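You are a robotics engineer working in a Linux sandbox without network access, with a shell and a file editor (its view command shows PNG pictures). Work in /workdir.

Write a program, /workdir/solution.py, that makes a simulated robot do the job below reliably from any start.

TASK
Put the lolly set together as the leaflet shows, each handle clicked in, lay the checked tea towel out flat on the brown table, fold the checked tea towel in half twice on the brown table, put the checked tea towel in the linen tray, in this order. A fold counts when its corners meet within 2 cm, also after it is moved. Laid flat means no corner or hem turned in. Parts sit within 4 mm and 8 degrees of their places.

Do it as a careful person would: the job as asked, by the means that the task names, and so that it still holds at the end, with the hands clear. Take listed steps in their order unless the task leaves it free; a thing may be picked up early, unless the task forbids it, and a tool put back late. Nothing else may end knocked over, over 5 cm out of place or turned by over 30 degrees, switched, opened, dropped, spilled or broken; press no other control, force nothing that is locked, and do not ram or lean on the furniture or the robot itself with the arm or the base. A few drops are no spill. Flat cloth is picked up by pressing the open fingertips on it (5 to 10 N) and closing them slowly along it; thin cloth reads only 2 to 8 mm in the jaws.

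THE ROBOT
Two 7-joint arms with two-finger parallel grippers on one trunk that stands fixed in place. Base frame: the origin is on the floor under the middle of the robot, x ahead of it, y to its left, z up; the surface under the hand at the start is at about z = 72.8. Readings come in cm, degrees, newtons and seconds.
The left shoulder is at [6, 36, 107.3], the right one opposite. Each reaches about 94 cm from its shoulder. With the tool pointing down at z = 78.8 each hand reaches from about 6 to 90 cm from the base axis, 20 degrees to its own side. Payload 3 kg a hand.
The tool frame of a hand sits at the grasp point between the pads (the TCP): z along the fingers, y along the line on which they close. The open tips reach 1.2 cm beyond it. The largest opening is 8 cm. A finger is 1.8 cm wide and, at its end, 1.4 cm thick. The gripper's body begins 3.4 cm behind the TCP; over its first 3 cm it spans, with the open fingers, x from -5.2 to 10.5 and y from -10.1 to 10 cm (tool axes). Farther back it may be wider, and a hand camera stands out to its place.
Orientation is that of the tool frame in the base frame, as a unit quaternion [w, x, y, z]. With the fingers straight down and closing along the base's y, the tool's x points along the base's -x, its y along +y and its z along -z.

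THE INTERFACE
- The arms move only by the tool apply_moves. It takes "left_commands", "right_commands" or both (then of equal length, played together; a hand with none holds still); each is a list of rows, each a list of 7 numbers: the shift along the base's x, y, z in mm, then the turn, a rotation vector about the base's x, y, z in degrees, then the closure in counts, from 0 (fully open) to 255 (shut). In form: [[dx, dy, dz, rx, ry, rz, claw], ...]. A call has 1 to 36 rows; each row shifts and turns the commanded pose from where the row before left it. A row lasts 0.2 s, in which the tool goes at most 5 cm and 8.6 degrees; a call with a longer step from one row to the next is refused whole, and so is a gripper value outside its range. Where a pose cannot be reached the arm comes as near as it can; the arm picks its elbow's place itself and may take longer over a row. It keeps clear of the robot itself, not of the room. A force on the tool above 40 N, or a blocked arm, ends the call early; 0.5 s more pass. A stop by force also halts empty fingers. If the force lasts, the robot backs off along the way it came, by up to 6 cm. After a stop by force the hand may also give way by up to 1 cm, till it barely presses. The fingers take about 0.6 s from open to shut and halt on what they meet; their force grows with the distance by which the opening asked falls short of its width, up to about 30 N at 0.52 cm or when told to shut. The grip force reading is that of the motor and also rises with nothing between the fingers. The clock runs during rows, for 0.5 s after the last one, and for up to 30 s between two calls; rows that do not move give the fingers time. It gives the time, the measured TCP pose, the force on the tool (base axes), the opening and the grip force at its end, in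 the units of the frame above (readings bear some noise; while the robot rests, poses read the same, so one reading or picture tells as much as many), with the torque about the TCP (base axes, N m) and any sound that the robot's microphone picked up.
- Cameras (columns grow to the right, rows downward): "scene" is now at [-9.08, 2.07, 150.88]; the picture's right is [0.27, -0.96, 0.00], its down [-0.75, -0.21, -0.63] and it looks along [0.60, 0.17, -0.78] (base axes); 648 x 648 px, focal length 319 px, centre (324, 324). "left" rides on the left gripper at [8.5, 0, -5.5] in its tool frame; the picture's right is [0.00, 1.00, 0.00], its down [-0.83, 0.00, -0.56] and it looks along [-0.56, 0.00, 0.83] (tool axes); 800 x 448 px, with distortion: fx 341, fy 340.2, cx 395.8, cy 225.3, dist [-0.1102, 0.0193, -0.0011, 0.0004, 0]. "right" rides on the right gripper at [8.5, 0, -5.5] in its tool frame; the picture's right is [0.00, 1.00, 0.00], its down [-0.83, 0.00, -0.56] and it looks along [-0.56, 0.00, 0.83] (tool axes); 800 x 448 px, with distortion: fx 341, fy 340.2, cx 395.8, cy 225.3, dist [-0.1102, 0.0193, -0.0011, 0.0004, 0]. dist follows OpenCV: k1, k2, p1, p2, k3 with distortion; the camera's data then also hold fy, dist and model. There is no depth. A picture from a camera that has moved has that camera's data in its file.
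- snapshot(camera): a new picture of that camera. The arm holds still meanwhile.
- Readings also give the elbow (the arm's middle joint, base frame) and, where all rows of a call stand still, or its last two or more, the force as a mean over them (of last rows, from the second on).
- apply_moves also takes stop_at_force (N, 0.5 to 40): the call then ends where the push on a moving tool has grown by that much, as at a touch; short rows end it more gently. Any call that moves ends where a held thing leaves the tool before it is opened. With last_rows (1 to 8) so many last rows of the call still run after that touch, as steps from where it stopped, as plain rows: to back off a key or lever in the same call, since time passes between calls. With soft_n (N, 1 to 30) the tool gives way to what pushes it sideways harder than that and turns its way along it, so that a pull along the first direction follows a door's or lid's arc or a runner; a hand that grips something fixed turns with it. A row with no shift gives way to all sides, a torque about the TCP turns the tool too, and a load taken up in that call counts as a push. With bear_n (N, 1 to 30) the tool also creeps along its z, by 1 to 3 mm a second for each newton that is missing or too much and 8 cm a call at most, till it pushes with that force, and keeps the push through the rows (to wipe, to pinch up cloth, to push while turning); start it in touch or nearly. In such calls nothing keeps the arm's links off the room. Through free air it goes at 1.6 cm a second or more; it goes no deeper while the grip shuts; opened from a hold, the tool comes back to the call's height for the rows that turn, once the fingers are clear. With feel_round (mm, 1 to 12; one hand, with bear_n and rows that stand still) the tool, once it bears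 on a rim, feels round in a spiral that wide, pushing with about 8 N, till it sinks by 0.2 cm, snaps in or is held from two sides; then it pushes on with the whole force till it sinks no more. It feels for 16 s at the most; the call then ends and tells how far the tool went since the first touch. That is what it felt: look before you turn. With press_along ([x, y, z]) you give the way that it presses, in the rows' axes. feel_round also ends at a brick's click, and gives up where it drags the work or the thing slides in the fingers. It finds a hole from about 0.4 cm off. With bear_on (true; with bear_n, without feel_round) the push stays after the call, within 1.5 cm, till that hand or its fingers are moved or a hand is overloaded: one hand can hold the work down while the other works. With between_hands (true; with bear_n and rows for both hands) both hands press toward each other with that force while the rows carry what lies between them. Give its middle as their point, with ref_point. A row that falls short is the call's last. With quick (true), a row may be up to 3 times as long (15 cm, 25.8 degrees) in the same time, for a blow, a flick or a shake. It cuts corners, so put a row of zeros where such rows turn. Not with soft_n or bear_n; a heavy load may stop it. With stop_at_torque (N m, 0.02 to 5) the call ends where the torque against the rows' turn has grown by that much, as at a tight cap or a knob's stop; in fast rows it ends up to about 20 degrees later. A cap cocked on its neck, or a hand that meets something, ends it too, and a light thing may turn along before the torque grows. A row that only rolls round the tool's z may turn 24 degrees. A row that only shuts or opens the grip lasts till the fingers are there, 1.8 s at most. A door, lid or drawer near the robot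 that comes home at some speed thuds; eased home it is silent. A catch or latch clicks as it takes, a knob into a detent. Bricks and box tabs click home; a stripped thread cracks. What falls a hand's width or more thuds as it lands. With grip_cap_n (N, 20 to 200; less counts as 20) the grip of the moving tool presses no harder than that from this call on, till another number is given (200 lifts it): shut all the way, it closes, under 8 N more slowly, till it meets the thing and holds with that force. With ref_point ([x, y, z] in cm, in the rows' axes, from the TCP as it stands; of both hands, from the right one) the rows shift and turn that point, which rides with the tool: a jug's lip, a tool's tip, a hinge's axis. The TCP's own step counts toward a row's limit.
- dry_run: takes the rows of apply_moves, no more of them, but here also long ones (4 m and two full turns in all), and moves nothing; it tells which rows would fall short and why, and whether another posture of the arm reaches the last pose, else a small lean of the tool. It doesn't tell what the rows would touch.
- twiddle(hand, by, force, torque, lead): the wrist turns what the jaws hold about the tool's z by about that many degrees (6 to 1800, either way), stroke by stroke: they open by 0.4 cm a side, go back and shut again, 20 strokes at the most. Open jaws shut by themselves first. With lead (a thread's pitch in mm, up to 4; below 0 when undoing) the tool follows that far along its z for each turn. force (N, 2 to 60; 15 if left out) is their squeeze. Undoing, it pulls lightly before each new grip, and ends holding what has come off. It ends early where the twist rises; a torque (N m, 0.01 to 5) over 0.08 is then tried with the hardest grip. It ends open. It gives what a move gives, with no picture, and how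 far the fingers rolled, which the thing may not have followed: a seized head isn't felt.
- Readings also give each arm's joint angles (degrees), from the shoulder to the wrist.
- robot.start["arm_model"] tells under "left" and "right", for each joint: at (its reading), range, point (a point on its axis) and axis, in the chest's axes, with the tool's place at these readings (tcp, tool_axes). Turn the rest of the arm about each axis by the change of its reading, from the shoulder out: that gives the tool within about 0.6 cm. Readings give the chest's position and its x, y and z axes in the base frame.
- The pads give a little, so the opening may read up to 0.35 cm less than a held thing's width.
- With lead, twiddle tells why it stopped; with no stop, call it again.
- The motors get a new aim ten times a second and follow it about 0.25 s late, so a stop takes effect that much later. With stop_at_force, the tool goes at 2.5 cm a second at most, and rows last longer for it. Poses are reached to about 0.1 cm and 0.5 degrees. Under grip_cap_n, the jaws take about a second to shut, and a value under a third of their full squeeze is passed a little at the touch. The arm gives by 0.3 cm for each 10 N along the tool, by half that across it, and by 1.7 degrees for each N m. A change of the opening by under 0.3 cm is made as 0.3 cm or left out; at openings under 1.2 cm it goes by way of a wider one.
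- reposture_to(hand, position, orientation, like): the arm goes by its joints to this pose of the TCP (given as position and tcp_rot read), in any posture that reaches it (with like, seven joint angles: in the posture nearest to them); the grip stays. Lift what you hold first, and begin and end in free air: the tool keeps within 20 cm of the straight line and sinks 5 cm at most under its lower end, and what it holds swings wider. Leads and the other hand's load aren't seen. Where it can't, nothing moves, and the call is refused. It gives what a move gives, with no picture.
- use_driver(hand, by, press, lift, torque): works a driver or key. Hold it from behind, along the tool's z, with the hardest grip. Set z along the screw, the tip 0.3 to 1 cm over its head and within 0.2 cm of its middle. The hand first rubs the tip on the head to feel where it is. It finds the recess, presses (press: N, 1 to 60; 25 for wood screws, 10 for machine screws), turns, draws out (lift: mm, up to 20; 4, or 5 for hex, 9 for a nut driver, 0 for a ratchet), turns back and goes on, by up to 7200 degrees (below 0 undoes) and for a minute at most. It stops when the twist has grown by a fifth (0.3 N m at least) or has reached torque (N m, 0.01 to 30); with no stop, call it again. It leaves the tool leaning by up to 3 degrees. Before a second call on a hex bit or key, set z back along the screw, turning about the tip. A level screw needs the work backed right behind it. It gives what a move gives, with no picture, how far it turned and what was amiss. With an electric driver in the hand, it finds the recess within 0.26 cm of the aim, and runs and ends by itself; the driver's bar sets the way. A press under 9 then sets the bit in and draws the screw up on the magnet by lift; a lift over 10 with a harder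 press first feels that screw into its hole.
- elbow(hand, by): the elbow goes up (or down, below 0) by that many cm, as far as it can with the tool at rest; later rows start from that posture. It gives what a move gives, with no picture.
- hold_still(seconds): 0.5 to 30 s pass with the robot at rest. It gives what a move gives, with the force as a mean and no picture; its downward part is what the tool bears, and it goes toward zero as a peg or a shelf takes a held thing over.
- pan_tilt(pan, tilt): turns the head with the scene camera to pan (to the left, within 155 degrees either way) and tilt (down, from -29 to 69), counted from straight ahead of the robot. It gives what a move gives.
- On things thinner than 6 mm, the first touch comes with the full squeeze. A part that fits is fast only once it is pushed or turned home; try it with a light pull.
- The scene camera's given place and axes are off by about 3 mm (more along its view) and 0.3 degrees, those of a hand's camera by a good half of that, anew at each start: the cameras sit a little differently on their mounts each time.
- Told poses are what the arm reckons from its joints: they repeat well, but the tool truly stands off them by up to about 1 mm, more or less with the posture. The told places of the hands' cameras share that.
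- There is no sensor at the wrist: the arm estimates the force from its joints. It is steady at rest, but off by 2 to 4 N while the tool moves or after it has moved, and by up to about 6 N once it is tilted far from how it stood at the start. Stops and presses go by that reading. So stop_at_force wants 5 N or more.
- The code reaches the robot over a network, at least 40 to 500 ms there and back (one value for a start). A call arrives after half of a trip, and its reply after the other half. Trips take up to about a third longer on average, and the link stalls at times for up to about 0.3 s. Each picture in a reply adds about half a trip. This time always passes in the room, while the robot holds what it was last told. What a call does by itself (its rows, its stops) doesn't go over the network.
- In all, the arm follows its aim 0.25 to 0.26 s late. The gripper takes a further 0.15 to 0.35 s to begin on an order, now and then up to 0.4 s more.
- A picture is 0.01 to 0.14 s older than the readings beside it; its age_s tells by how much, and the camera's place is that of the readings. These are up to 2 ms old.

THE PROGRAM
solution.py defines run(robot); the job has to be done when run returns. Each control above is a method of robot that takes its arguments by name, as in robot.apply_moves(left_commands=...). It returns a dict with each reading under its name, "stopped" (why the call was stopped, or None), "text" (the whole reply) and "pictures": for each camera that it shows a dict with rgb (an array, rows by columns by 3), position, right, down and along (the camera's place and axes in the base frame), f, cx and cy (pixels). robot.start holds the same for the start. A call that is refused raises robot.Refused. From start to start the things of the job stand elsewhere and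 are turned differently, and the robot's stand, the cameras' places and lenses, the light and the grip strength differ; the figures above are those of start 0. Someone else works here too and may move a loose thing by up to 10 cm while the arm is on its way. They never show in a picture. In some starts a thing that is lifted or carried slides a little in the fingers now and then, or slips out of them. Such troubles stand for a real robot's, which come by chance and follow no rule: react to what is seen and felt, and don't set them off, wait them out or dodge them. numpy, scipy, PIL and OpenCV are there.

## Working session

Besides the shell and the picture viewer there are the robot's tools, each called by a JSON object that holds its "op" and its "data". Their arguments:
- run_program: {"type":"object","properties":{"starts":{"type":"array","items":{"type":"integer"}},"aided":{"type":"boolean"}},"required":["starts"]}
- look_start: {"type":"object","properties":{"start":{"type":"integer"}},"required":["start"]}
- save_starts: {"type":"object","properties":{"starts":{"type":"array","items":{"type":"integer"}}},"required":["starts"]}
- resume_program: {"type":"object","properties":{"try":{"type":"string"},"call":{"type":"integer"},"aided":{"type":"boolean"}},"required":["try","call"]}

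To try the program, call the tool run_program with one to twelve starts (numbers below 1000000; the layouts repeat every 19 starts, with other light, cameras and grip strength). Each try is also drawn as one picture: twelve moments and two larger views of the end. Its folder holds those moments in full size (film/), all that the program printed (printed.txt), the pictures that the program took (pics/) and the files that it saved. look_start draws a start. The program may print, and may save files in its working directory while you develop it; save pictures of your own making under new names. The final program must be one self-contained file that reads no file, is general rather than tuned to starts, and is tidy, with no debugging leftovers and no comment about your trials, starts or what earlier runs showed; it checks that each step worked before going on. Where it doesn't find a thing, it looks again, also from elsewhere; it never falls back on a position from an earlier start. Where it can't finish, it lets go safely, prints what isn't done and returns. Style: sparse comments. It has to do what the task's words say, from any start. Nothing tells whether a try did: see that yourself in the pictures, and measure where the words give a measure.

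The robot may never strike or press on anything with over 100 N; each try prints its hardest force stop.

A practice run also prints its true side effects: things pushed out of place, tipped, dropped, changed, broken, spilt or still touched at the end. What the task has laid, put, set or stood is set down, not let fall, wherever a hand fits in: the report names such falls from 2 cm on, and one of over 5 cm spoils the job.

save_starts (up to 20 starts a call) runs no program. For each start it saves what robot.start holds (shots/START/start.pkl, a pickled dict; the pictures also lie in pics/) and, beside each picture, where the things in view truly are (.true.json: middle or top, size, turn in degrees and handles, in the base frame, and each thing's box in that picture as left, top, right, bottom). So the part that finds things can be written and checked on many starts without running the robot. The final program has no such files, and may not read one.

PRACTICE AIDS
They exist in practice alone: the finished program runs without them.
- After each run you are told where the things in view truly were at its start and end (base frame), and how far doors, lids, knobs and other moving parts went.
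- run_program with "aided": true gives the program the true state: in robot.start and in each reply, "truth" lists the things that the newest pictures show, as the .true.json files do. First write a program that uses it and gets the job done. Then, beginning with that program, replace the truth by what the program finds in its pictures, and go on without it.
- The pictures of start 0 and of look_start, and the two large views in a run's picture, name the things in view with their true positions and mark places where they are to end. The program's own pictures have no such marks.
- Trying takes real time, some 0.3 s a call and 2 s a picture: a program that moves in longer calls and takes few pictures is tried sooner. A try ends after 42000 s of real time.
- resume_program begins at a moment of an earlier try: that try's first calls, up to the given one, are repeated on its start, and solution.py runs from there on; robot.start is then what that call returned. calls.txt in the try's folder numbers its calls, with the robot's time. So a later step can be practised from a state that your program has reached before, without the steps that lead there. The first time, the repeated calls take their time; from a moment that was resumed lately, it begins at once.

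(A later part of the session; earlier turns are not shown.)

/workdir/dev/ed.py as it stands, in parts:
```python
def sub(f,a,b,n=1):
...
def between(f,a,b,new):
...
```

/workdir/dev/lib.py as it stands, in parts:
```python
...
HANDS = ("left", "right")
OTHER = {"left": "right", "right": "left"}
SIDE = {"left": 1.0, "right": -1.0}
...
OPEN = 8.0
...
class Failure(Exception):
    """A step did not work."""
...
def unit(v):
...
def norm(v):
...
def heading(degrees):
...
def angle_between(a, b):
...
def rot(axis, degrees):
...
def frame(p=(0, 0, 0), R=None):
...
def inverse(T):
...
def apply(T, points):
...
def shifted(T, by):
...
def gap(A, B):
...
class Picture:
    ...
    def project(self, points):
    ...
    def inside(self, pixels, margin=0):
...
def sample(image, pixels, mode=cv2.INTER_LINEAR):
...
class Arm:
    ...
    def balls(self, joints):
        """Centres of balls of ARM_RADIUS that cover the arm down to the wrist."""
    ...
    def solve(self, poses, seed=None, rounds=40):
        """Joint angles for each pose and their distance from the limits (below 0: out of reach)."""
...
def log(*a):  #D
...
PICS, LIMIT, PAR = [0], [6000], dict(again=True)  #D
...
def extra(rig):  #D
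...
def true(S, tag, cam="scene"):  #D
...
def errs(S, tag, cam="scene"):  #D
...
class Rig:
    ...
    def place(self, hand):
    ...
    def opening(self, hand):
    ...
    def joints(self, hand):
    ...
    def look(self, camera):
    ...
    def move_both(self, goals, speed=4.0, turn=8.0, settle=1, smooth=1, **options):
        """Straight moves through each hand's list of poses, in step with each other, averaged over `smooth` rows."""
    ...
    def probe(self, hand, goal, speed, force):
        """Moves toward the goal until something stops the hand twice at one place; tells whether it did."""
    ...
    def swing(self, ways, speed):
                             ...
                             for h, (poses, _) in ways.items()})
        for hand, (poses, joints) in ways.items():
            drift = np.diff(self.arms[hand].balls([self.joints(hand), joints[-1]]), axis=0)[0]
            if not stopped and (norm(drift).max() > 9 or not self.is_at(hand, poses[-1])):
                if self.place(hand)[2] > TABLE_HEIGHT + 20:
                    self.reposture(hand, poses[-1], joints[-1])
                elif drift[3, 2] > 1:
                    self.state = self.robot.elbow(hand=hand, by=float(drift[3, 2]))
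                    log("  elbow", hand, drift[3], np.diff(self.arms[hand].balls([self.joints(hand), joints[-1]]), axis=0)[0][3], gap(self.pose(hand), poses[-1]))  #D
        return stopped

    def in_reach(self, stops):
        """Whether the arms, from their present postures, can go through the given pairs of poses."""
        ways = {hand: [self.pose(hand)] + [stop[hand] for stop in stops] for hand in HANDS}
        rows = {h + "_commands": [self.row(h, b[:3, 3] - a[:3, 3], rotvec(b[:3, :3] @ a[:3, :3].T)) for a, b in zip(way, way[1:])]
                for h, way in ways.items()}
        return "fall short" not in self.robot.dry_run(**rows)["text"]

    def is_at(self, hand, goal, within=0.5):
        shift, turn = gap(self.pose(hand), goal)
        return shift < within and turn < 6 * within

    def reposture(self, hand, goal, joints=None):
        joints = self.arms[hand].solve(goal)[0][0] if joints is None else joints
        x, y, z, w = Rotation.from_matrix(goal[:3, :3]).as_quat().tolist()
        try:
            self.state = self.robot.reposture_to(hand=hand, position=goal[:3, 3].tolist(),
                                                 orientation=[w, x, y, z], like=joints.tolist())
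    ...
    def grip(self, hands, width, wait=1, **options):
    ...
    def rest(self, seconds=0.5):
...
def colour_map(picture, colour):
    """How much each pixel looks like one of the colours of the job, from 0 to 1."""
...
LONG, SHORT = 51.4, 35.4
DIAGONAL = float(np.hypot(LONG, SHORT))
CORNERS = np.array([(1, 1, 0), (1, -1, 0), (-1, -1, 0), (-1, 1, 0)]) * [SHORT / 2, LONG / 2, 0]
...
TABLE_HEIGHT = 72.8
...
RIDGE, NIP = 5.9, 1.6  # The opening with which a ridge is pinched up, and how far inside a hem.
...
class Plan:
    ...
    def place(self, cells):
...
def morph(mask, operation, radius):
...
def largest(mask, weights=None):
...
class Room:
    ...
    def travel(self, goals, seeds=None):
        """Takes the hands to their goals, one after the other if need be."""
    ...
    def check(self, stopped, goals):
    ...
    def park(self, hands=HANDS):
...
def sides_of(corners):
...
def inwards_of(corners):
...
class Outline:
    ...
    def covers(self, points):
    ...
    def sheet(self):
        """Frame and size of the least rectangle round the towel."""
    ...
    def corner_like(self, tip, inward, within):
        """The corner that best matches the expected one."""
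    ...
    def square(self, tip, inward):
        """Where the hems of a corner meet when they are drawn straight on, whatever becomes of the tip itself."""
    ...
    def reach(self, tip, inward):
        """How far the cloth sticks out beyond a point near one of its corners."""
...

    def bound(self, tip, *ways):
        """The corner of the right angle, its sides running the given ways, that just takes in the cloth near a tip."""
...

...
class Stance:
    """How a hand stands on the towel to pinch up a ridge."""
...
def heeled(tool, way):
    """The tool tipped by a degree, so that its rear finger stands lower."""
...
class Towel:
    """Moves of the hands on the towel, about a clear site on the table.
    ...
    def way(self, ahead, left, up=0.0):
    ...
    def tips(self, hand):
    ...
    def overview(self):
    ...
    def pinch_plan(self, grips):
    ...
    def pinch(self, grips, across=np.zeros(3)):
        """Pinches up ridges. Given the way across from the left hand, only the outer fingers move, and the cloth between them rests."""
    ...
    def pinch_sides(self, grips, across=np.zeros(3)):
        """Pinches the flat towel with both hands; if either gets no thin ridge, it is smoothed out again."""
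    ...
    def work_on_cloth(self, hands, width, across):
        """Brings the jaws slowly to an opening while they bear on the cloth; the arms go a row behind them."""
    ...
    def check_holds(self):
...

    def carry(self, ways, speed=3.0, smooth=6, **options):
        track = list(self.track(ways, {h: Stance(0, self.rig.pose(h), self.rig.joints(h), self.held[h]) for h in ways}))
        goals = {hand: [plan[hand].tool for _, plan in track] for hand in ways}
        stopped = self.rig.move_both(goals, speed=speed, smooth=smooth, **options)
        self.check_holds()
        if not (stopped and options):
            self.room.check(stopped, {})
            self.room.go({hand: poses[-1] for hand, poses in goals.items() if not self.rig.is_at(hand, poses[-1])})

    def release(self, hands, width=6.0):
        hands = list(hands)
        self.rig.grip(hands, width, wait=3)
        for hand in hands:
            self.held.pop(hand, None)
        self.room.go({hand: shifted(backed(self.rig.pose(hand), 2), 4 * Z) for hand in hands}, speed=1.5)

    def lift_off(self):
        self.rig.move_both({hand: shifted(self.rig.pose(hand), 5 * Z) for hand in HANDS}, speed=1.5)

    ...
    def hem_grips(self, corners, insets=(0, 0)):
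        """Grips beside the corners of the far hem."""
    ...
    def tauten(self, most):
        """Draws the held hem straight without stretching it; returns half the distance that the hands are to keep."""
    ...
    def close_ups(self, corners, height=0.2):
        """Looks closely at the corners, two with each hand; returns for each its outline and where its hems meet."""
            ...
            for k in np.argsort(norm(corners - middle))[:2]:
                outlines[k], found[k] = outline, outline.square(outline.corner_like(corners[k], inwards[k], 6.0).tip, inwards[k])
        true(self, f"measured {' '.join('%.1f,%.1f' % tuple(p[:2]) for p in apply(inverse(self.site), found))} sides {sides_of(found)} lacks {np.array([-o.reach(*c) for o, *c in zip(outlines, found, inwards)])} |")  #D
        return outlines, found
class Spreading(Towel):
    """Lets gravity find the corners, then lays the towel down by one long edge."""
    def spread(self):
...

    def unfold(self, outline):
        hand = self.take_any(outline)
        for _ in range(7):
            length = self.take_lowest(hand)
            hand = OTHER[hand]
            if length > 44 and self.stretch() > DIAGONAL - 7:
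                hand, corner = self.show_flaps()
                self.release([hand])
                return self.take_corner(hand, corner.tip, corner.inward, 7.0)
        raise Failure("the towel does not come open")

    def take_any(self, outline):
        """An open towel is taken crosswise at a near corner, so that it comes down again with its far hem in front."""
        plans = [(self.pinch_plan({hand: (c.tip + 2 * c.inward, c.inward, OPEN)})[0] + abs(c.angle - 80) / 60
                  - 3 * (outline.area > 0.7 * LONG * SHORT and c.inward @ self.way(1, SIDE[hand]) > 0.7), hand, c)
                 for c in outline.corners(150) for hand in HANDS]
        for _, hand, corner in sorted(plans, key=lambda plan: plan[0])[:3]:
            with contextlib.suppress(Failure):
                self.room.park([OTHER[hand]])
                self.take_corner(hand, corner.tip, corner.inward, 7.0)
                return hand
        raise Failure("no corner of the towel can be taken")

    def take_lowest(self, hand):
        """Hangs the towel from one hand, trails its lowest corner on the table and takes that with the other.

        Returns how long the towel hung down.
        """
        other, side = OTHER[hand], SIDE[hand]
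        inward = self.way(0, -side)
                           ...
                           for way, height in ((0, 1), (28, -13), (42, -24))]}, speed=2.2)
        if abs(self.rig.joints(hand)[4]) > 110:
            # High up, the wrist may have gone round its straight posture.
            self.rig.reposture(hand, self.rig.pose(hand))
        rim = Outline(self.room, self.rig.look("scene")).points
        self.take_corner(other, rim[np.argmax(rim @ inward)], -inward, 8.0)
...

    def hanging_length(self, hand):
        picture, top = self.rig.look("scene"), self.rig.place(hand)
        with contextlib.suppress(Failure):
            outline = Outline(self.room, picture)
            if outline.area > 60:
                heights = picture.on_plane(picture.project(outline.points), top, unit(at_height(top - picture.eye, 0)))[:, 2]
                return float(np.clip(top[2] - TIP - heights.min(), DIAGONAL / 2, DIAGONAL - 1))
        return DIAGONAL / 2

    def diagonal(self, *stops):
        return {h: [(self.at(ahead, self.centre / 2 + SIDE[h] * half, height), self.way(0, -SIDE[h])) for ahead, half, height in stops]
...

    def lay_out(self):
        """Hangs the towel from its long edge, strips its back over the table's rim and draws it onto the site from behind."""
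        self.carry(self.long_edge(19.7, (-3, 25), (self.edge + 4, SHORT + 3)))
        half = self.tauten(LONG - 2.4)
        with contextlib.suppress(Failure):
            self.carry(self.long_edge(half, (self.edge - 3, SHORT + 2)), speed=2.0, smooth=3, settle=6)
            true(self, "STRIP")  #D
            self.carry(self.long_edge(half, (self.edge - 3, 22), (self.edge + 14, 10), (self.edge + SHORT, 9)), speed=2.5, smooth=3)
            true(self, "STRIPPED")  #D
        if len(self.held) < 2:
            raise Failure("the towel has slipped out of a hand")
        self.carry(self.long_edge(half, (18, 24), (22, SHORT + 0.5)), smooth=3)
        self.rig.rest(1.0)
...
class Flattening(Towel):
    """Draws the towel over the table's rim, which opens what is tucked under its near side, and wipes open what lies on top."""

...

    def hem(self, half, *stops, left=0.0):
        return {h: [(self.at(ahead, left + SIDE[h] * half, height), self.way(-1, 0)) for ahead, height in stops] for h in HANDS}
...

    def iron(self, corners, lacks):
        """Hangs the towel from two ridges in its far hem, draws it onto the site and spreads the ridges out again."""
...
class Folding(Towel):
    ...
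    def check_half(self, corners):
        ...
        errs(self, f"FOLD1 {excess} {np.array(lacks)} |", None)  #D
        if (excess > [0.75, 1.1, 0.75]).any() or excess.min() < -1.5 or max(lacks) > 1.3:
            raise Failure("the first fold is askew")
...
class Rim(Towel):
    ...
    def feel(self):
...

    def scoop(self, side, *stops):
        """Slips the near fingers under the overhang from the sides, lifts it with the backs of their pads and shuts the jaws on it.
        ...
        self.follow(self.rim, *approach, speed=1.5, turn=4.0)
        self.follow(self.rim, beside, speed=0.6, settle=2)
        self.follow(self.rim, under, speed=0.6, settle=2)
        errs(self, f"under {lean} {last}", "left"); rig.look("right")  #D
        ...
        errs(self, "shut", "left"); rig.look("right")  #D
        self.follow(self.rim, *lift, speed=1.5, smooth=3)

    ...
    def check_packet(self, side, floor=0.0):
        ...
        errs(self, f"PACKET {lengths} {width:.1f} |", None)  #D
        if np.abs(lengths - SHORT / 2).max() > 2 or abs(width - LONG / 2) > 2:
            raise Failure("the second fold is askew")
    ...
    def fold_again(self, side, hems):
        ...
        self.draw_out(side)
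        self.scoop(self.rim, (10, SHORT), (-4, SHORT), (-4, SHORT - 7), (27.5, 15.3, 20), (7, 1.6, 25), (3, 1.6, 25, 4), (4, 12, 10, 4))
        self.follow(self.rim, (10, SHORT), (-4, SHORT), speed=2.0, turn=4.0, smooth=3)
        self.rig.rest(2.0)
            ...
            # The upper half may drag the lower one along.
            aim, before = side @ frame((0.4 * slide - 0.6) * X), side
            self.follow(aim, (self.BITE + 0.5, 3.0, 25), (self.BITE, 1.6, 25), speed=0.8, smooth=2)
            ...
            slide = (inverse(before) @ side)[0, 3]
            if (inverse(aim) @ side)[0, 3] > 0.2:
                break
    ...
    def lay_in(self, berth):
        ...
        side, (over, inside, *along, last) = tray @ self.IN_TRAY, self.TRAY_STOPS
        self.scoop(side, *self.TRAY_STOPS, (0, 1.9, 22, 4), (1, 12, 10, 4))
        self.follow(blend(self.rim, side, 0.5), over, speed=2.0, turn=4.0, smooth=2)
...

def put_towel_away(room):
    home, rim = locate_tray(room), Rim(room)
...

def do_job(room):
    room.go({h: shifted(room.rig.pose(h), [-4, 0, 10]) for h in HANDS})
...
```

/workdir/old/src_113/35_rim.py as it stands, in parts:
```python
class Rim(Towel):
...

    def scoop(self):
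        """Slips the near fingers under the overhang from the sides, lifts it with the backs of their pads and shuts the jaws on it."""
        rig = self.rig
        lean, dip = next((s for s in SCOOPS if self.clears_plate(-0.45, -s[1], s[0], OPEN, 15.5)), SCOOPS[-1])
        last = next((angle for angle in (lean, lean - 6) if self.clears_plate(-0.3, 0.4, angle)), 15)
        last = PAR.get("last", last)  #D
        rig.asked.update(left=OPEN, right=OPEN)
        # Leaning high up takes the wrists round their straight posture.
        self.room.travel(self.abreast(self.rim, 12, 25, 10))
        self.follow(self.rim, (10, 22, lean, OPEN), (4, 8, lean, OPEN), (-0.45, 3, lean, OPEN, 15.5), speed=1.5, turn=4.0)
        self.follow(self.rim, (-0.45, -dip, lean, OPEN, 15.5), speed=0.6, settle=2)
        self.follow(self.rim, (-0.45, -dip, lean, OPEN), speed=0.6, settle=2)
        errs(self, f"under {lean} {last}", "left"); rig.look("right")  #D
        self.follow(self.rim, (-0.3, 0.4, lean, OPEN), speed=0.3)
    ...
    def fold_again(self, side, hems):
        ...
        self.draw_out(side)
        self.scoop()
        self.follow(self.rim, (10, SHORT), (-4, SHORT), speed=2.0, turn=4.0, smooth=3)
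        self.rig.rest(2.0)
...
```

View /workdir/dev/a.png

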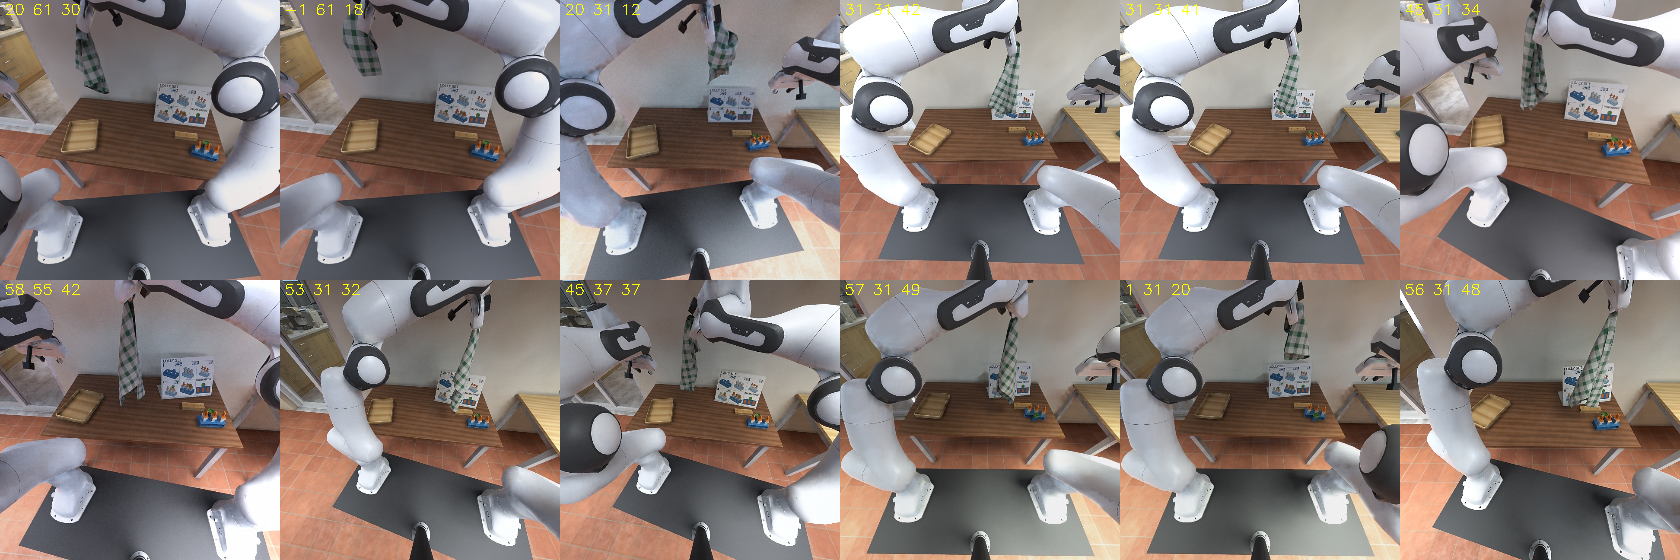

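```bash
cd /workdir; cp -r src old/src_114; cat dev/ed.py; cat > dev/e.py <<'E'
from ed import *
between('05','''        for hand, (poses, joints) in ways.items():
            drift''','    def is_at(','''        for hand, (poses, joints) in ways.items():
            if not stopped and (norm(self.drift(hand, joints[-1])).max() > 9 or not self.is_at(hand, poses[-1])):
                self.take_posture(hand, poses[-1], joints[-1])
        return stopped

    def drift(self, hand, joints):
        return np.diff(self.arms[hand].balls([self.joints(hand), joints]), axis=0)[0]

    def take_posture(self, hand, pose, joints, thorough=True):
        """Near the table only the elbow is raised, which leaves the tool at rest."""
        rise = self.drift(hand, joints)[3, 2]
        if thorough and self.place(hand)[2] > TABLE_HEIGHT + 20:
            self.reposture(hand, pose, joints)
        elif rise > 1:
            self.state = self.robot.elbow(hand=hand, by=float(rise))

    def unwind(self, hands=HANDS):
        """Brings the arms back to the plain postures for their poses."""
        for hand in hands:
            (joints,), (slack,) = self.arms[hand].solve(self.pose(hand))
            before = self.joints(hand)  #D
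            if slack > 0:
                self.take_posture(hand, self.pose(hand), joints, np.abs(joints - self.joints(hand)).max() > 60)
            np.abs(before - self.joints(hand)).max() > 3 and log("  unwind", hand, *(q[[2, 4, 5]].round() for q in (before, self.joints(hand), joints)))  #D

''')
sub('30','''    def bound(self''','''    def bluntness(self, tip, inward):
        """How much is cut off the right angle that the cloth makes near a tip."""
        local = (self.points[norm(self.points - tip) < 6] - tip) @ np.column_stack([inward, np.cross(Z, inward)])
        if len(local) == 0:
            return np.inf
        return max(np.ptp(local[local[:, 0] < local[:, 0].min() + depth, 1]) / 2 - depth for depth in (0.5, 1.0, 1.5))

    def bound(self''')
between('32','    def carry(','    def release(','''    def carry(self, ways, speed=3.0, smooth=6, **options):
        """Takes the towel along; if an arm falls short, it changes its posture and goes on."""
        rig = self.rig
        for within in (0.5, 1.0, 2.0):
            track = list(self.track(ways, {h: Stance(0, rig.pose(h), rig.joints(h), self.held[h]) for h in ways}))
            goals = {hand: [plan[hand].tool for _, plan in track] for hand in ways}
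            stopped = rig.move_both(goals, speed=speed, smooth=smooth, **options)
            self.check_holds()
            if stopped and options or all(rig.is_at(hand, poses[-1], within) for hand, poses in goals.items()):
                return
            self.room.check(stopped, {})
            reached = np.argmin(sum(norm([point for point, _ in way] - self.tips(hand)) for hand, way in ways.items()))
            log("  SHORT", reached, len(track), *(np.round(gap(rig.pose(h), g[-1]), 1) for h, g in goals.items()), *(rig.joints(h).round() for h in ways), extra(rig)[-130:])  #D
            ways = {hand: way[reached:] for hand, way in ways.items()}
            rig.unwind(ways)
        raise Failure("the arms fall short with the towel")

''')
sub('32','''                outlines[k], found[k] = outline, outline.square(outline.corner_like(corners[k], inwards[k], 6.0).tip, inwards[k])
''','''                outlines[k] = outline
                with contextlib.suppress(Failure):
                    found[k] = outline.square(outline.corner_like(corners[k], inwards[k], 6.0).tip, inwards[k])
''')
between('32','    def unfold(','    def take_lowest(','''    def unfold(self, outline):
        hand = self.take_any(outline)
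        for turn in range(9):
            at_corner = turn > 0 or self.rig.opening(hand) < 0.28
            length = self.take_lowest(hand)
            hand = OTHER[hand]
            if at_corner and length > 45 and self.stretch() > DIAGONAL - 7:
                hand, corner = self.show_flaps()
                self.release([hand])
                return self.take_corner(hand, corner.tip, corner.inward, 7.0)
        raise Failure("the towel does not come open")

    def take_any(self, outline):
        """An open towel is taken crosswise at a near corner, so that it comes down again with its far hem in front."""
        plans = [(self.pinch_plan({hand: (c.tip + 2 * c.inward, c.inward, OPEN)})[0] + abs(c.angle - 80) / 60
                  - 3 * (outline.area > 0.7 * LONG * SHORT and c.inward @ self.way(1, SIDE[hand]) > 0.7), hand, c)
                 for c in outline.corners(150) for hand in HANDS]
        for _, hand, corner in sorted((plan for plan in plans if plan[0] < np.inf), key=lambda plan: plan[0])[:3]:
            with contextlib.suppress(Failure):
                self.room.park([OTHER[hand]])
                self.take_corner(hand, corner.tip, corner.inward, 7.0)
                return hand
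        self.room.park()
        grips = min(({hand: (outline.points.mean(0), heading(turn), RIDGE)} for hand in HANDS for turn in (0, 60, 120)),
                    key=lambda g: self.pinch_plan(g)[0])
        self.pinch(grips)
        return next(iter(grips))

''')
between('32','''        if abs(self.rig.joints(hand)[4])''','        rim = Outline','''        self.rig.unwind([hand])
''')
between('32','    def hanging_length(','    def diagonal(','''    def hanging_length(self, hand):
        picture, top, drops = self.rig.look("scene"), self.tips(hand), np.arange(0, DIAGONAL - 3, 0.5)
        pixels = picture.project(top - drops[:, None, None] * Z + np.arange(-12, 12.1, 0.5)[:, None] * unit(np.cross(top - picture.eye, Z)))
        stripes = picture.inside(pixels, 2) & (sample(colour_map(picture, "check"), pixels) > 0.5)
        towel = stripes & largest(morph(stripes, cv2.MORPH_DILATE, 5), stripes + 0.001)
        return drops[towel.any(1)].max(initial=SHORT / 2) + 2

''')
between('32','    def lay_out(',None,'''    def lay_out(self):
        """Hangs the towel from its long edge and draws it onto the site from behind, at first so flatly that its hem trails."""
        self.carry(self.long_edge(19.7, (-3, 25), (4, SHORT + 3)))
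        half = self.tauten(LONG - 2.4)
        self.carry(self.long_edge(half, (20, SHORT + 2), (22, SHORT)), smooth=3)
        self.rig.rest(1.5)
        true(self, "EDGE")  #D
        self.carry(self.long_edge(half - 0.1, (18, SHORT - 2.2), (-6, SHORT - 8), (self.near + 2, 17), (self.near, 0.6)), speed=3.5, smooth=2)
        self.release(HANDS)


''')
between('33','    """Draws the towel','    def hem(','''    """Draws the towel over the table's rim, which opens what is tucked under its near side."""

    ROLL_ROOM = 20

    def flatten(self):
        corners, _, _ = self.inspect()
        for _ in range(2):
            self.iron(corners)
            corners, sharp, straight = self.inspect()
            if sharp.all() and straight.all():
                return corners
            if not (sharp[:2].all() and straight[0] and straight[1::2].any()):
                break
        raise Failure("the towel does not come to lie flat")

    def inspect(self):
        """The corners, the far ones first; which of them lie open, and which sides have their full length and no dent."""
        outline = self.overview()
        pose, length, width = outline.sheet()
        inwards, share = inwards_of(apply(pose, CORNERS)), outline.area / (LONG * SHORT)
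        ends = outline.points[np.argmin(outline.points @ inwards.T, axis=0)]
        corners = np.array([outline.square(*corner) for corner in zip(ends, inwards)])
        true(self, f"SHEET {share:.2f} {length:.1f} {width:.1f} sides {sides_of(corners)} at {apply(inverse(self.site), pose[:3, 3])[:2]} {gap(pose, self.site)[1]:.0f} |", None)  #D
        if share < 0.55 or gap(pose, self.site)[1] > 30:
            raise Failure("the towel has not opened out")
        hems = np.linspace(ends, np.roll(ends, -1, 0), 20)[2:-2]
        dents, nearest = cKDTree(outline.points).query(hems)
        dents = np.max(dents * (~outline.covers(hems) & outline.sure[nearest]), axis=0)
        outlines, corners = self.close_ups(corners)
        sharp = [o.bluntness(*corner) < 0.85 and o.reach(*corner) > -1.15 for o, *corner in zip(outlines, corners, inwards)]
        log("FLAWS", *("%.1f" % max(o.bluntness(*c), -o.reach(*c) - 0.3) for o, *c in zip(outlines, corners, inwards)), "/", *("%.1f" % s for s in np.maximum(np.abs(sides_of(corners) - [LONG, SHORT] * 2), dents - 0.7)))  #D
        return corners, np.array(sharp), (np.abs(sides_of(corners) - [LONG, SHORT] * 2) < 1.15) & (dents < 1.85)

''')
between('33','    def iron(',None,'''    def iron(self, corners):
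        """Hangs the towel from two ridges in its far hem, draws it onto the site and spreads the ridges out again."""
        rig, across = self.rig, self.way(0, -1)
        insets = min(itertools.product((0, 1.9), (0, 1.9, 3.8)), key=lambda more: self.pinch_plan(self.hem_grips(corners, more))[0] + sum(more))
        grips = self.hem_grips(corners, insets)
        log("IRON", 1, insets)  #D
        if not self.pinch_sides(grips, unit(grips["right"][0] - grips["left"][0])):
            return
        self.carry(self.hem(self.apart / 2 - 0.2, (-2, 16), (self.edge + 6, 33), (self.edge - 3, 36)), speed=2.5, smooth=4, settle=5)
        half = self.tauten(LONG - 2 * RIDGE + 1.4 - sum(insets))
        true(self, f"HUNG")  #D
        end, left, plan = self.landing(half)
        self.carry(self.hem(half, (self.edge - 3, 22), (self.edge + 14, 10), (end - 0.8, 5), left=left), speed=2.2, smooth=3)
        if not plan:
            log("NO TOUCHDOWN")  #D
            self.carry(self.hem(half - 1, (end - 0.8, 1), left=left), smooth=1)
            return self.release(HANDS)
        # Coming down inward makes the corners that dangle beside the hands lie outward.
        swoop = (0, 3.2 + max(insets) / 2), (1.8, 0.7), (0, 0.7)
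        rig.move_both({h: [shifted(heeled(s.tool, SIDE[h] * across), inward * SIDE[h] * across + up * Z) for inward, up in swoop]
                       for h, s in plan.items()}, speed=0.8, turn=5.0)
        for hand in HANDS:
            rig.probe(hand, shifted(rig.pose(hand), -1.5 * Z), 0.16, 6)
        true(self, f"DOWN {np.array([rig.place(h)[2] - s.tool[2, 3] for h, s in plan.items()])} {[round(angle_between(s.tool[:3, 2], -Z)) for s in plan.values()]}")  #D
        self.held.clear()
        self.work_on_cloth(HANDS, RIDGE + 1, across)
        self.lift_off()


''')
sub('34','[0.75, 1.1, 0.75]','[1.75, 1.35, 1.75]')
between('35','    def scoop(','        self.follow(self.rim, beside','''    def scoop(self):
        """Slips the near fingers under the overhang from the sides, lifts it with the backs of their pads and shuts the jaws on it."""
        room, rig = self.room, self.rig
        lean, dip = next((s for s in SCOOPS if self.clears_plate(-0.45, -s[1], s[0], OPEN, 15.5)), SCOOPS[-1])
        last = next((angle for angle in (lean, lean - 6) if self.clears_plate(-0.3, 0.4, angle)), 15)
        rig.asked.update(left=OPEN, right=OPEN)
        room.travel(self.abreast(self.rim, 12, 25, 10))
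        # With the elbows kept high, leaning takes the wrists round their straight posture.
        for stop in ((10, 24, lean, OPEN), (7, 15, lean, OPEN), (4, 8, lean, OPEN), (-0.45, 3, lean, OPEN, 15.5)):
            rig.unwind()
            self.follow(self.rim, stop, speed=1.5, turn=4.0)
        log("  round", *(rig.joints(h)[[2, 4, 5]].round() for h in HANDS))  #D
''')
sub('35','self.follow(self.rim, beside,','self.follow(self.rim, (-0.45, -dip, lean, OPEN, 15.5),')
sub('35','self.follow(self.rim, under,','self.follow(self.rim, (-0.45, -dip, lean, OPEN),')
sub('35','*lift, speed','(5, 6, max(lean, 25)), (14, 21, max(lean, 25)), speed')
between('35','        self.scoop(self.rim, (10','        self.follow(self.rim, (10, SHORT)','        self.scoop()\n')
sub('35','self.scoop(side, *self.TRAY_STOPS, (0, 1.9, 22, 4), (1, 12, 10, 4))','self.scoop()')
sub('35','(0.4 * slide - 0.6)','(0.4 * slide - 0.45)')
sub('35','(inverse(aim) @ side)[0, 3] > 0.2','(inverse(aim) @ side)[0, 3] > 0.05')
sub('35','if np.abs(lengths - SHORT / 2).max() > 2 or','if lengths.max() > SHORT / 2 + 2 or lengths.min() < SHORT / 2 - 2.7 or')
between('90','def put_towel_away','def do_job','''def fold_and_stow(room):
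    rim, folding = Rim(room), Folding(room)
    if room.rim is None:
        rim.feel()
    corners = folding.check_half(folding.fold_once(Spreading(room).spread()))
    rim.draw_out(rim.fold_again(*folding.near_end(corners)))
    locate_tray(room)
    berth = rim.berth()
    errs(rim, "FOLD2")  #D
    slide_tray(room, berth @ frame(R=rot(Z, 90)))
    rim.lay_in(berth)


def put_towel_away(room):
    home, stowed = locate_tray(room), False
    room.rig.grip(HANDS, 0.0, grip_cap_n=200)
    for _ in range(24):
        try:
            Towel(room).put_down()
            room.park()
            slide_tray(room, home)
            stowed and errs(Towel(room), "SUCCESS"); stowed &= not PAR["again"]  #D
            if stowed:
                return
            fold_and_stow(room)
            stowed = True
        except (Failure, room.rig.robot.Refused) as trouble:
            print(f"Trying again, as {trouble}.")
            true(Towel(room), f"TROUBLE {trouble}")  #D
    raise Failure("it did not come to lie neatly folded in the tray")


''')
E
cd dev; python3 e.py; grep -n "room.rim\b" ../src/22_lolly.py ../src/20_grasps.py; grep -n "print(" ../src/*.py | grep -v "#D"; grep -n -A8 "^def largest" ../src/*.py | cut -c1-150; grep -n "FLAWS" sm.py; cat m26.py
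```

```text
def sub(f,a,b,n=1):
    f='/workdir/src/'+f
    import glob; f=glob.glob(f+'*')[0]
    s=open(f).read(); assert s.count(a)>=1,(f,a); assert n!=1 or s.count(a)==1,('many',f,a)
    open(f,'w').write(s.replace(a,b))
def between(f,a,b,new):
    import glob; f=glob.glob('/workdir/src/'+f+'*')[0]
    s=open(f).read(); i=s.index(a); j=s.index(b,i+1) if b else len(s)
    open(f,'w').write(s[:i]+new+s[j:])
../src/90_run.py:30:            print(f"Trying again, as {trouble}.")
../src/90_run.py:52:        print(f"Not done: {'' if len(room.seated) == len(SEATS) else 'the lolly set and '}the towel, as {trouble}.")
../src/16_world.py:31:def largest(mask, weights=None):
../src/16_world.py-32-    labels, count = ndimage.label(mask)
../src/16_world.py-33-    if not count:
../src/16_world.py-34-        return mask
../src/16_world.py-35-    return labels == 1 + np.argmax(ndimage.sum_labels(mask if weights is None else weights, labels, 1 + np.arange(count)))
../src/16_world.py-36-
../src/16_world.py-37-
../src/16_world.py-38-def cells_of(mask):
../src/16_world.py-39-    return np.argwhere(mask)[:, ::-1].astype(np.float32)
17:        elif w[0]=='FLAWS': out.append('['+r1(s)+']')
from fk2 import *
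out=[]
def lg(*a):
    t=' '.join(map(str,a))
    if a[0]=='pinch': out.append(str([l for l,_ in a[-2]]))
    elif 'escape' in t or 'NO ' in t or 'MISSED' in t or 'WIPE' in t: out.append(t.strip()[:4])
lib.log=lg
lib.true=lambda S,t,*a: out.append(t.split('] ')[1]) if t.startswith('DOWN') else out.append(t[-3:]) if t.startswith('STRIP') else None
for st in map(int,sys.argv[1:]):
    room=ready(st,eval(os.environ.get('SH','(0,0,0)'))); S=Spreading(room); F=Flattening(room); out.clear(); t0=time.time()
    c=apply(S.site,CORNERS+(S.near+SHORT/2)*X+.2*Z); I=inwards_of(c)
    o=O(); o.area=LONG*SHORT; o.corners=lambda b:[Corner(*x,90) for x in zip(c,I)]
    def cross():
        h=S.take_any(o); out.append(h[0]+str(norm(c-S.tips(h)).argmin())); S.release([h])
    def lay():
        S.take_corner('left',c[3],I[3],7); S.take_corner('right',c[2],I[2],7); S.lay_out()
    for f in (cross,lay,lambda:F.iron(c,np.zeros(4)),lambda:F.brush(c,np.ones(4)*1.4)):
      try: out.append('|'); f(); room.park()
      except Failure as e: out.append(str(e)); S.held.clear(); room.park()
    print(st,round(S.near-S.edge,1),*out,round(time.time()-t0),flush=True)
```

```bash
cd /workdir && cat dev/build.sh && dev/build.sh && wc -l src/*.py solution.py && cat dev/m26.py && cat dev/par.sh
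```

```text
#!/bin/bash
# usage: build.sh [extra dev files]
cd /workdir && cat src/*.py "$@" > solution.py && python3 -c "import ast;ast.parse(open('solution.py').read())" && cat src/*.py > dev/lib.py && wc -l solution.py
2882 solution.py
   280 src/00_core.py
    44 src/01_dev.py
   153 src/05_rig.py
   182 src/10_vision.py
    83 src/12_models.py
    90 src/14_fit.py
   208 src/16_world.py
   300 src/18_room.py
    86 src/20_grasps.py
   455 src/22_lolly.py
   115 src/30_cloth.py
   399 src/32_towel.py
    77 src/33_flat.py
   107 src/34_fold.py
   192 src/35_rim.py
    45 src/36_stow.py
    59 src/90_run.py
     7 src/95_dev.py
  2882 solution.py
  5764 total
from fk2 import *
out=[]
def lg(*a):
    t=' '.join(map(str,a))
    if a[0]=='pinch': out.append(str([l for l,_ in a[-2]]))
    elif 'escape' in t or 'NO ' in t or 'MISSED' in t or 'WIPE' in t: out.append(t.strip()[:4])
lib.log=lg
lib.true=lambda S,t,*a: out.append(t.split('] ')[1]) if t.startswith('DOWN') else out.append(t[-3:]) if t.startswith('STRIP') else None
for st in map(int,sys.argv[1:]):
    room=ready(st,eval(os.environ.get('SH','(0,0,0)'))); S=Spreading(room); F=Flattening(room); out.clear(); t0=time.time()
    c=apply(S.site,CORNERS+(S.near+SHORT/2)*X+.2*Z); I=inwards_of(c)
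    o=O(); o.area=LONG*SHORT; o.corners=lambda b:[Corner(*x,90) for x in zip(c,I)]
    def cross():
        h=S.take_any(o); out.append(h[0]+str(norm(c-S.tips(h)).argmin())); S.release([h])
    def lay():
        S.take_corner('left',c[3],I[3],7); S.take_corner('right',c[2],I[2],7); S.lay_out()
    for f in (cross,lay,lambda:F.iron(c,np.zeros(4)),lambda:F.brush(c,np.ones(4)*1.4)):
      try: out.append('|'); f(); room.park()
      except Failure as e: out.append(str(e)); S.held.clear(); room.park()
    print(st,round(S.near-S.edge,1),*out,round(time.time()-t0),flush=True)
#!/bin/bash
export OMP_NUM_THREADS=1; cd /workdir/dev
timeout 550 python3 $1 0 1 2 3 4 5 6 7 8 9 > /tmp/o1 2>&1 &
timeout 550 python3 $1 10 11 12 13 14 15 16 17 18 > /tmp/o2 2>&1; wait; cat /tmp/o1 /tmp/o2 | cut -c1-260
```

```bash
cd /workdir && cat src/01_dev.py src/05_rig.py src/90_run.py src/95_dev.py
```

```text
import time, pickle  #D
np.set_printoptions(precision=2, suppress=True, linewidth=220)  #D
T0, CALLS, LOGFILE = time.time(), [0, 0.0], [None]  #D
def log(*a):  #D
    print(f"[{CALLS[0]} {CALLS[1]:.0f}s {time.time() - T0:.0f}r]", *(np.round(x, 2) if isinstance(x, float) or isinstance(x, tuple) and all(isinstance(y, float) for y in x) else x for x in a), file=LOGFILE[0], flush=True)  #D
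PICS, LIMIT, PAR = [0], [6000], dict(again=True)  #D
def note(kind, **k):  #D
    pickle.dump(dict(k, kind=kind, pic=PICS[0], call=CALLS[0]), open("notes.pkl", "ab"))  #D
def extra(rig):  #D
    return " | ".join(l for l in rig.state["text"].split("\n") if not l.startswith(("left_", "right_", "chest", "head", "clock")) and "joints allow" not in l)  #D
class Spy:  #D
    def __init__(self, robot):  #D
        self.robot, self.start, self.Refused, self.truth = robot, robot.start, robot.Refused, []  #D
        LOGFILE[0] = open("log.txt", "w")  #D
    def __getattr__(self, name):  #D
        def call(**k):  #D
            CALLS[0] += 1  #D
            if time.time() - T0 > LIMIT[0]: raise TimeoutError  #D
            r = getattr(self.robot, name)(**k)  #D
            CALLS[1] = r.get("clock", CALLS[1]) or CALLS[1]  #D
            if name == "snapshot":  #D
                PICS[0] += 1  #D
                self.truth = r.get("truth") or []  #D
            return r  #D
        return call  #D
def dump(room, name, **more):  #D
    t = lambda x: None if x is None else (x.shape.name, x.pose)  #D
    pickle.dump(dict({k: t(getattr(room, k)) for k in ("table", "tray", "leaflet", "stand", "block")}, loose=[t(x) for x in room.loose], seated={k: t(x) for k, x in room.seated.items()}, heap=room.heap, errors=room.rig.mount_errors, mounts=room.rig.mounts, start={k: v for k, v in room.rig.robot.start.items() if k not in ('pictures', 'text', 'truth')}, **more), open(name, "wb"))  #D
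def tell(rig, text, camera=None):  #D
    camera and rig.look(camera)  #D
    t = [t for t in rig.robot.truth if t["name"] == "checked tea towel"]  #D
    log(text, *(("| true", " ".join("%.1f,%.1f,%.1f" % tuple(c) for c in t[0]["own_corners"]), t[0]["lies_open"]) if t else ()))  #D
    return np.array(t[0]["own_corners"]) if t else None  #D
def true(S, tag, cam="scene"):  #D
    cam and S.rig.look(cam); t = [t for t in S.rig.robot.truth if t["name"] == "checked tea towel"]  #D
    c = np.array(t[0]["own_corners"]) if t else np.zeros((0, 3))  #D
    log(tag, " ".join("%.1f,%.1f,%.1f" % tuple(p) for p in apply(inverse(S.site), c)), t and t[0]["lies_open"], "tcp", *(np.round(apply(inverse(S.site), backed(S.rig.pose(h), -TIP)[:3, 3]), 1) for h in HANDS if h in S.held))  #D
    return np.array([at_height(p, S.room.z) for p in c])  #D
def errs(S, tag, cam="scene"):  #D
    cam and S.rig.look(cam); t = [t for t in S.rig.robot.truth if t["name"] == "checked tea towel"]  #D
    if not t: return log(tag, "unseen", [S.rig.opening(h) for h in HANDS])  #D
    c = apply(inverse(S.site), np.array(t[0]["own_corners"]))  #D
    near = ["%d%d:%.1f(%.1f,%.1f,%.1f)" % (i, j, norm(c[i] - c[j]), *(c[j] - c[i])) for i, j in itertools.combinations(range(4), 2) if norm(c[i] - c[j]) < 9]  #D
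    log(tag, " ".join("%.1f,%.1f,%.1f" % tuple(p) for p in c), *(near if len(near) < 3 else ["max %.1f" % norm(c[:, None] - c).max()]), [S.rig.opening(h) for h in HANDS])  #D
class Rig:
    """The robot, driven by absolute poses."""

    def __init__(self, robot):
        self.robot = robot
        self.state, self.table, self.clicked = robot.start, None, False
        self.arms = {h: Arm(robot.start, h) for h in HANDS}
        self.asked = {h: OPEN for h in HANDS}
        self.mounts = {h: inverse(self.pose(h)) @ self.shoot(h).told for h in HANDS}
        self.mount_errors = {h: np.eye(4) for h in HANDS}

    def pose(self, hand):
        return read_pose(self.state, hand)

    def place(self, hand):
        return np.array(self.state[hand + "_position"], float)

    def opening(self, hand):
        return float(self.state[hand + "_gripper_width"])

    def force(self, hand):
        return np.array(self.state[hand + "_wrist_force"], float)

    def joints(self, hand):
        return np.array(self.state[hand + "_joint angles"], float)

    def shoot(self, camera):
        return Picture(self.robot.snapshot(camera=camera)["pictures"][camera], camera)

    def look(self, camera):
        picture = self.shoot(camera)
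        picture.table = self.table
        if camera in HANDS:
            picture.tool, picture.opening = picture.told @ inverse(self.mounts[camera]), self.opening(camera)
            picture.pose = picture.told @ self.mount_errors[camera]
        return picture

    def row(self, hand, shift=(0, 0, 0), turn=(0, 0, 0)):
        claw = float(np.clip(255 * (1 - self.asked[hand] / OPEN), 0, 255))
        return [*(10.0 * float(s) for s in shift), *map(float, turn), claw]

    def send(self, rows, **options):
        self.state = self.robot.apply_moves(**{h + "_commands": r for h, r in rows.items()}, **options)
        self.clicked |= bool(re.search("^heard.*(snap|click)", self.state["text"], re.MULTILINE))
        return self.state["stopped"]

    def play(self, tracks, widths=None, **options):
        """Runs through one pose a row for each hand, and one opening if given; returns why it stopped early, or None."""
        count = len(next(iter(tracks.values())))
        for first in range(0, count, 36):
            rows = {}
            for hand, track in tracks.items():
                now, rows[hand] = self.pose(hand), []
                for k, goal in enumerate(track[first:first + 36], first):
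                    shift, turn = goal[:3, 3] - now[:3, 3], rotvec(goal[:3, :3] @ now[:3, :3].T)
                    share = 1 / max(1, norm(shift) / 4.95, norm(turn) / 8.55)
                    self.asked[hand] = widths[k] if widths else self.asked[hand]
                    rows[hand].append(self.row(hand, shift * share, turn * share))
                    now = blend(now, goal, share)
            stopped = self.send(rows, **options)
            if stopped:
                return stopped
        return None

    def move_both(self, goals, speed=4.0, turn=8.0, settle=1, smooth=1, **options):
        """Straight moves through each hand's list of poses, in step with each other, averaged over `smooth` rows."""
        ways = {h: [self.pose(h)] + (g if isinstance(g, list) else [g]) for h, g in goals.items()}
        tracks = {h: [] for h in ways}
        for leg in range(len(next(iter(ways.values()))) - 1):
            spans = np.array([gap(way[leg], way[leg + 1]) for way in ways.values()])
            count = max(1, int(np.ceil((spans / [speed, turn]).max())))
            for hand, way in ways.items():
                tracks[hand] += [blend(way[leg], way[leg + 1], (k + 1) / count) for k in range(count)]
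        for hand, way in ways.items():
            track = np.array(way[:1] * (smooth - 1) + tracks[hand] + way[-1:] * (settle + smooth - 1))
            tracks[hand] = [frame(track[k - smooth:k, :3, 3].mean(0), track[k - 1, :3, :3]) for k in range(smooth, len(track) + 1)]
        return self.play(tracks, **options)

    def move(self, hand, goal, **options):
        return self.move_both({hand: goal}, **options)

    def probe(self, hand, goal, speed, force):
        """Moves toward the goal until something stops the hand twice at one place; tells whether it did."""
        for _ in range(6):
            before = self.place(hand)
            if not self.move(hand, goal, speed=speed, stop_at_force=force):
                return False
            if norm(self.place(hand) - before) < 0.15:
                break
            speed = min(speed, 0.16)
        return True

    def swing(self, ways, speed):
        """Follows each hand's poses, slowly where it sinks near the table, and ends in the posture of its last joints."""
        steps = np.array([[(*gap(a, b), (a[2, 3] - b[2, 3]) * (b[2, 3] < TABLE_HEIGHT + 16)) for a, b in zip(poses, poses[1:])]
                          for poses, _ in ways.values()])
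        rows = np.concatenate([[0], np.cumsum((steps / [speed, 8.2, 1.5]).max((0, 2)) + 1e-6)])
        marks = np.interp(np.linspace(0, rows[-1], int(rows[-1]) + 2)[1:-1], rows, np.arange(len(rows)))
        stopped = self.play({h: [blend(*poses[int(m):int(m) + 2], m % 1) for m in marks] + [poses[-1]] * 2
                             for h, (poses, _) in ways.items()})
        for hand, (poses, joints) in ways.items():
            if not stopped and (norm(self.drift(hand, joints[-1])).max() > 9 or not self.is_at(hand, poses[-1])):
                self.take_posture(hand, poses[-1], joints[-1])
        return stopped

    def drift(self, hand, joints):
        return np.diff(self.arms[hand].balls([self.joints(hand), joints]), axis=0)[0]

    def take_posture(self, hand, pose, joints, thorough=True):
        """Near the table only the elbow is raised, which leaves the tool at rest."""
        rise = self.drift(hand, joints)[3, 2]
        if thorough and self.place(hand)[2] > TABLE_HEIGHT + 20:
            self.reposture(hand, pose, joints)
        elif rise > 1:
            self.state = self.robot.elbow(hand=hand, by=float(rise))

    def unwind(self, hands=HANDS):
        """Brings the arms back to the plain postures for their poses."""
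        for hand in hands:
            (joints,), (slack,) = self.arms[hand].solve(self.pose(hand))
            before = self.joints(hand)  #D
            if slack > 0:
                self.take_posture(hand, self.pose(hand), joints, np.abs(joints - self.joints(hand)).max() > 60)
            np.abs(before - self.joints(hand)).max() > 3 and log("  unwind", hand, *(q[[2, 4, 5]].round() for q in (before, self.joints(hand), joints)))  #D

    def is_at(self, hand, goal, within=0.5):
        shift, turn = gap(self.pose(hand), goal)
        return shift < within and turn < 6 * within

    def reposture(self, hand, goal, joints=None):
        joints = self.arms[hand].solve(goal)[0][0] if joints is None else joints
        x, y, z, w = Rotation.from_matrix(goal[:3, :3]).as_quat().tolist()
        try:
            self.state = self.robot.reposture_to(hand=hand, position=goal[:3, 3].tolist(),
                                                 orientation=[w, x, y, z], like=joints.tolist())
        except self.robot.Refused:
            if not self.is_at(hand, goal):
                raise Failure(f"the {hand} arm finds no way to its goal") from None

    def grip(self, hands, width, wait=1, **options):
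        hands = [hands] if isinstance(hands, str) else list(hands)
        for hand in hands:
            self.asked[hand] = width
        self.send({h: [self.row(h)] * (1 + wait) for h in hands}, **options)
        return self.opening(hands[0])

    def rest(self, seconds=0.5):
        self.state = self.robot.hold_still(seconds=seconds)

    def turn_head(self, pan, tilt):
        self.state = self.robot.pan_tilt(pan=float(pan), tilt=float(tilt))


# ---------------------------------------------------------------- the job

def fold_and_stow(room):
    rim, folding = Rim(room), Folding(room)
    if room.rim is None:
        rim.feel()
    corners = folding.check_half(folding.fold_once(Spreading(room).spread()))
    rim.draw_out(rim.fold_again(*folding.near_end(corners)))
    locate_tray(room)
    berth = rim.berth()
    errs(rim, "FOLD2")  #D
    slide_tray(room, berth @ frame(R=rot(Z, 90)))
    rim.lay_in(berth)


def put_towel_away(room):
    home, stowed = locate_tray(room), False
    room.rig.grip(HANDS, 0.0, grip_cap_n=200)
    for _ in range(24):
        try:
            Towel(room).put_down()
            room.park()
            slide_tray(room, home)
            stowed and errs(Towel(room), "SUCCESS"); stowed &= not PAR["again"]  #D
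            if stowed:
                return
            fold_and_stow(room)
            stowed = True
        except (Failure, room.rig.robot.Refused) as trouble:
            print(f"Trying again, as {trouble}.")
            true(Towel(room), f"TROUBLE {trouble}")  #D
    raise Failure("it did not come to lie neatly folded in the tray")


def do_job(room):
    room.go({h: shifted(room.rig.pose(h), [-4, 0, 10]) for h in HANDS})
    room.park()
    room.calibrate_cameras()
    room.find_furniture()
    Assembly(room).run()
    room.park()
    dump(room, f'room{CALLS[0]}.pkl'); log("ASSEMBLED")  #D
    put_towel_away(room)


def run(robot):
    robot = Spy(robot)  #D
    room = Room(Rig(robot))
    try:
        do_job(room)
    except (Failure, robot.Refused) as trouble:
        print(f"Not done: {'' if len(room.seated) == len(SEATS) else 'the lolly set and '}the towel, as {trouble}.")
        with contextlib.suppress(Failure):
            if room.carried:
                Assembly(room).recover()
            elif room.pinched:
                Towel(room).put_down()
    with contextlib.suppress(Failure):
        room.park()


_run = run  #D
def run(robot):  #D
    import traceback  #D
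    try: _run(robot)  #D
    except Exception as e: log(traceback.format_exc()); print("EXC", repr(e)[:80])  #D
```

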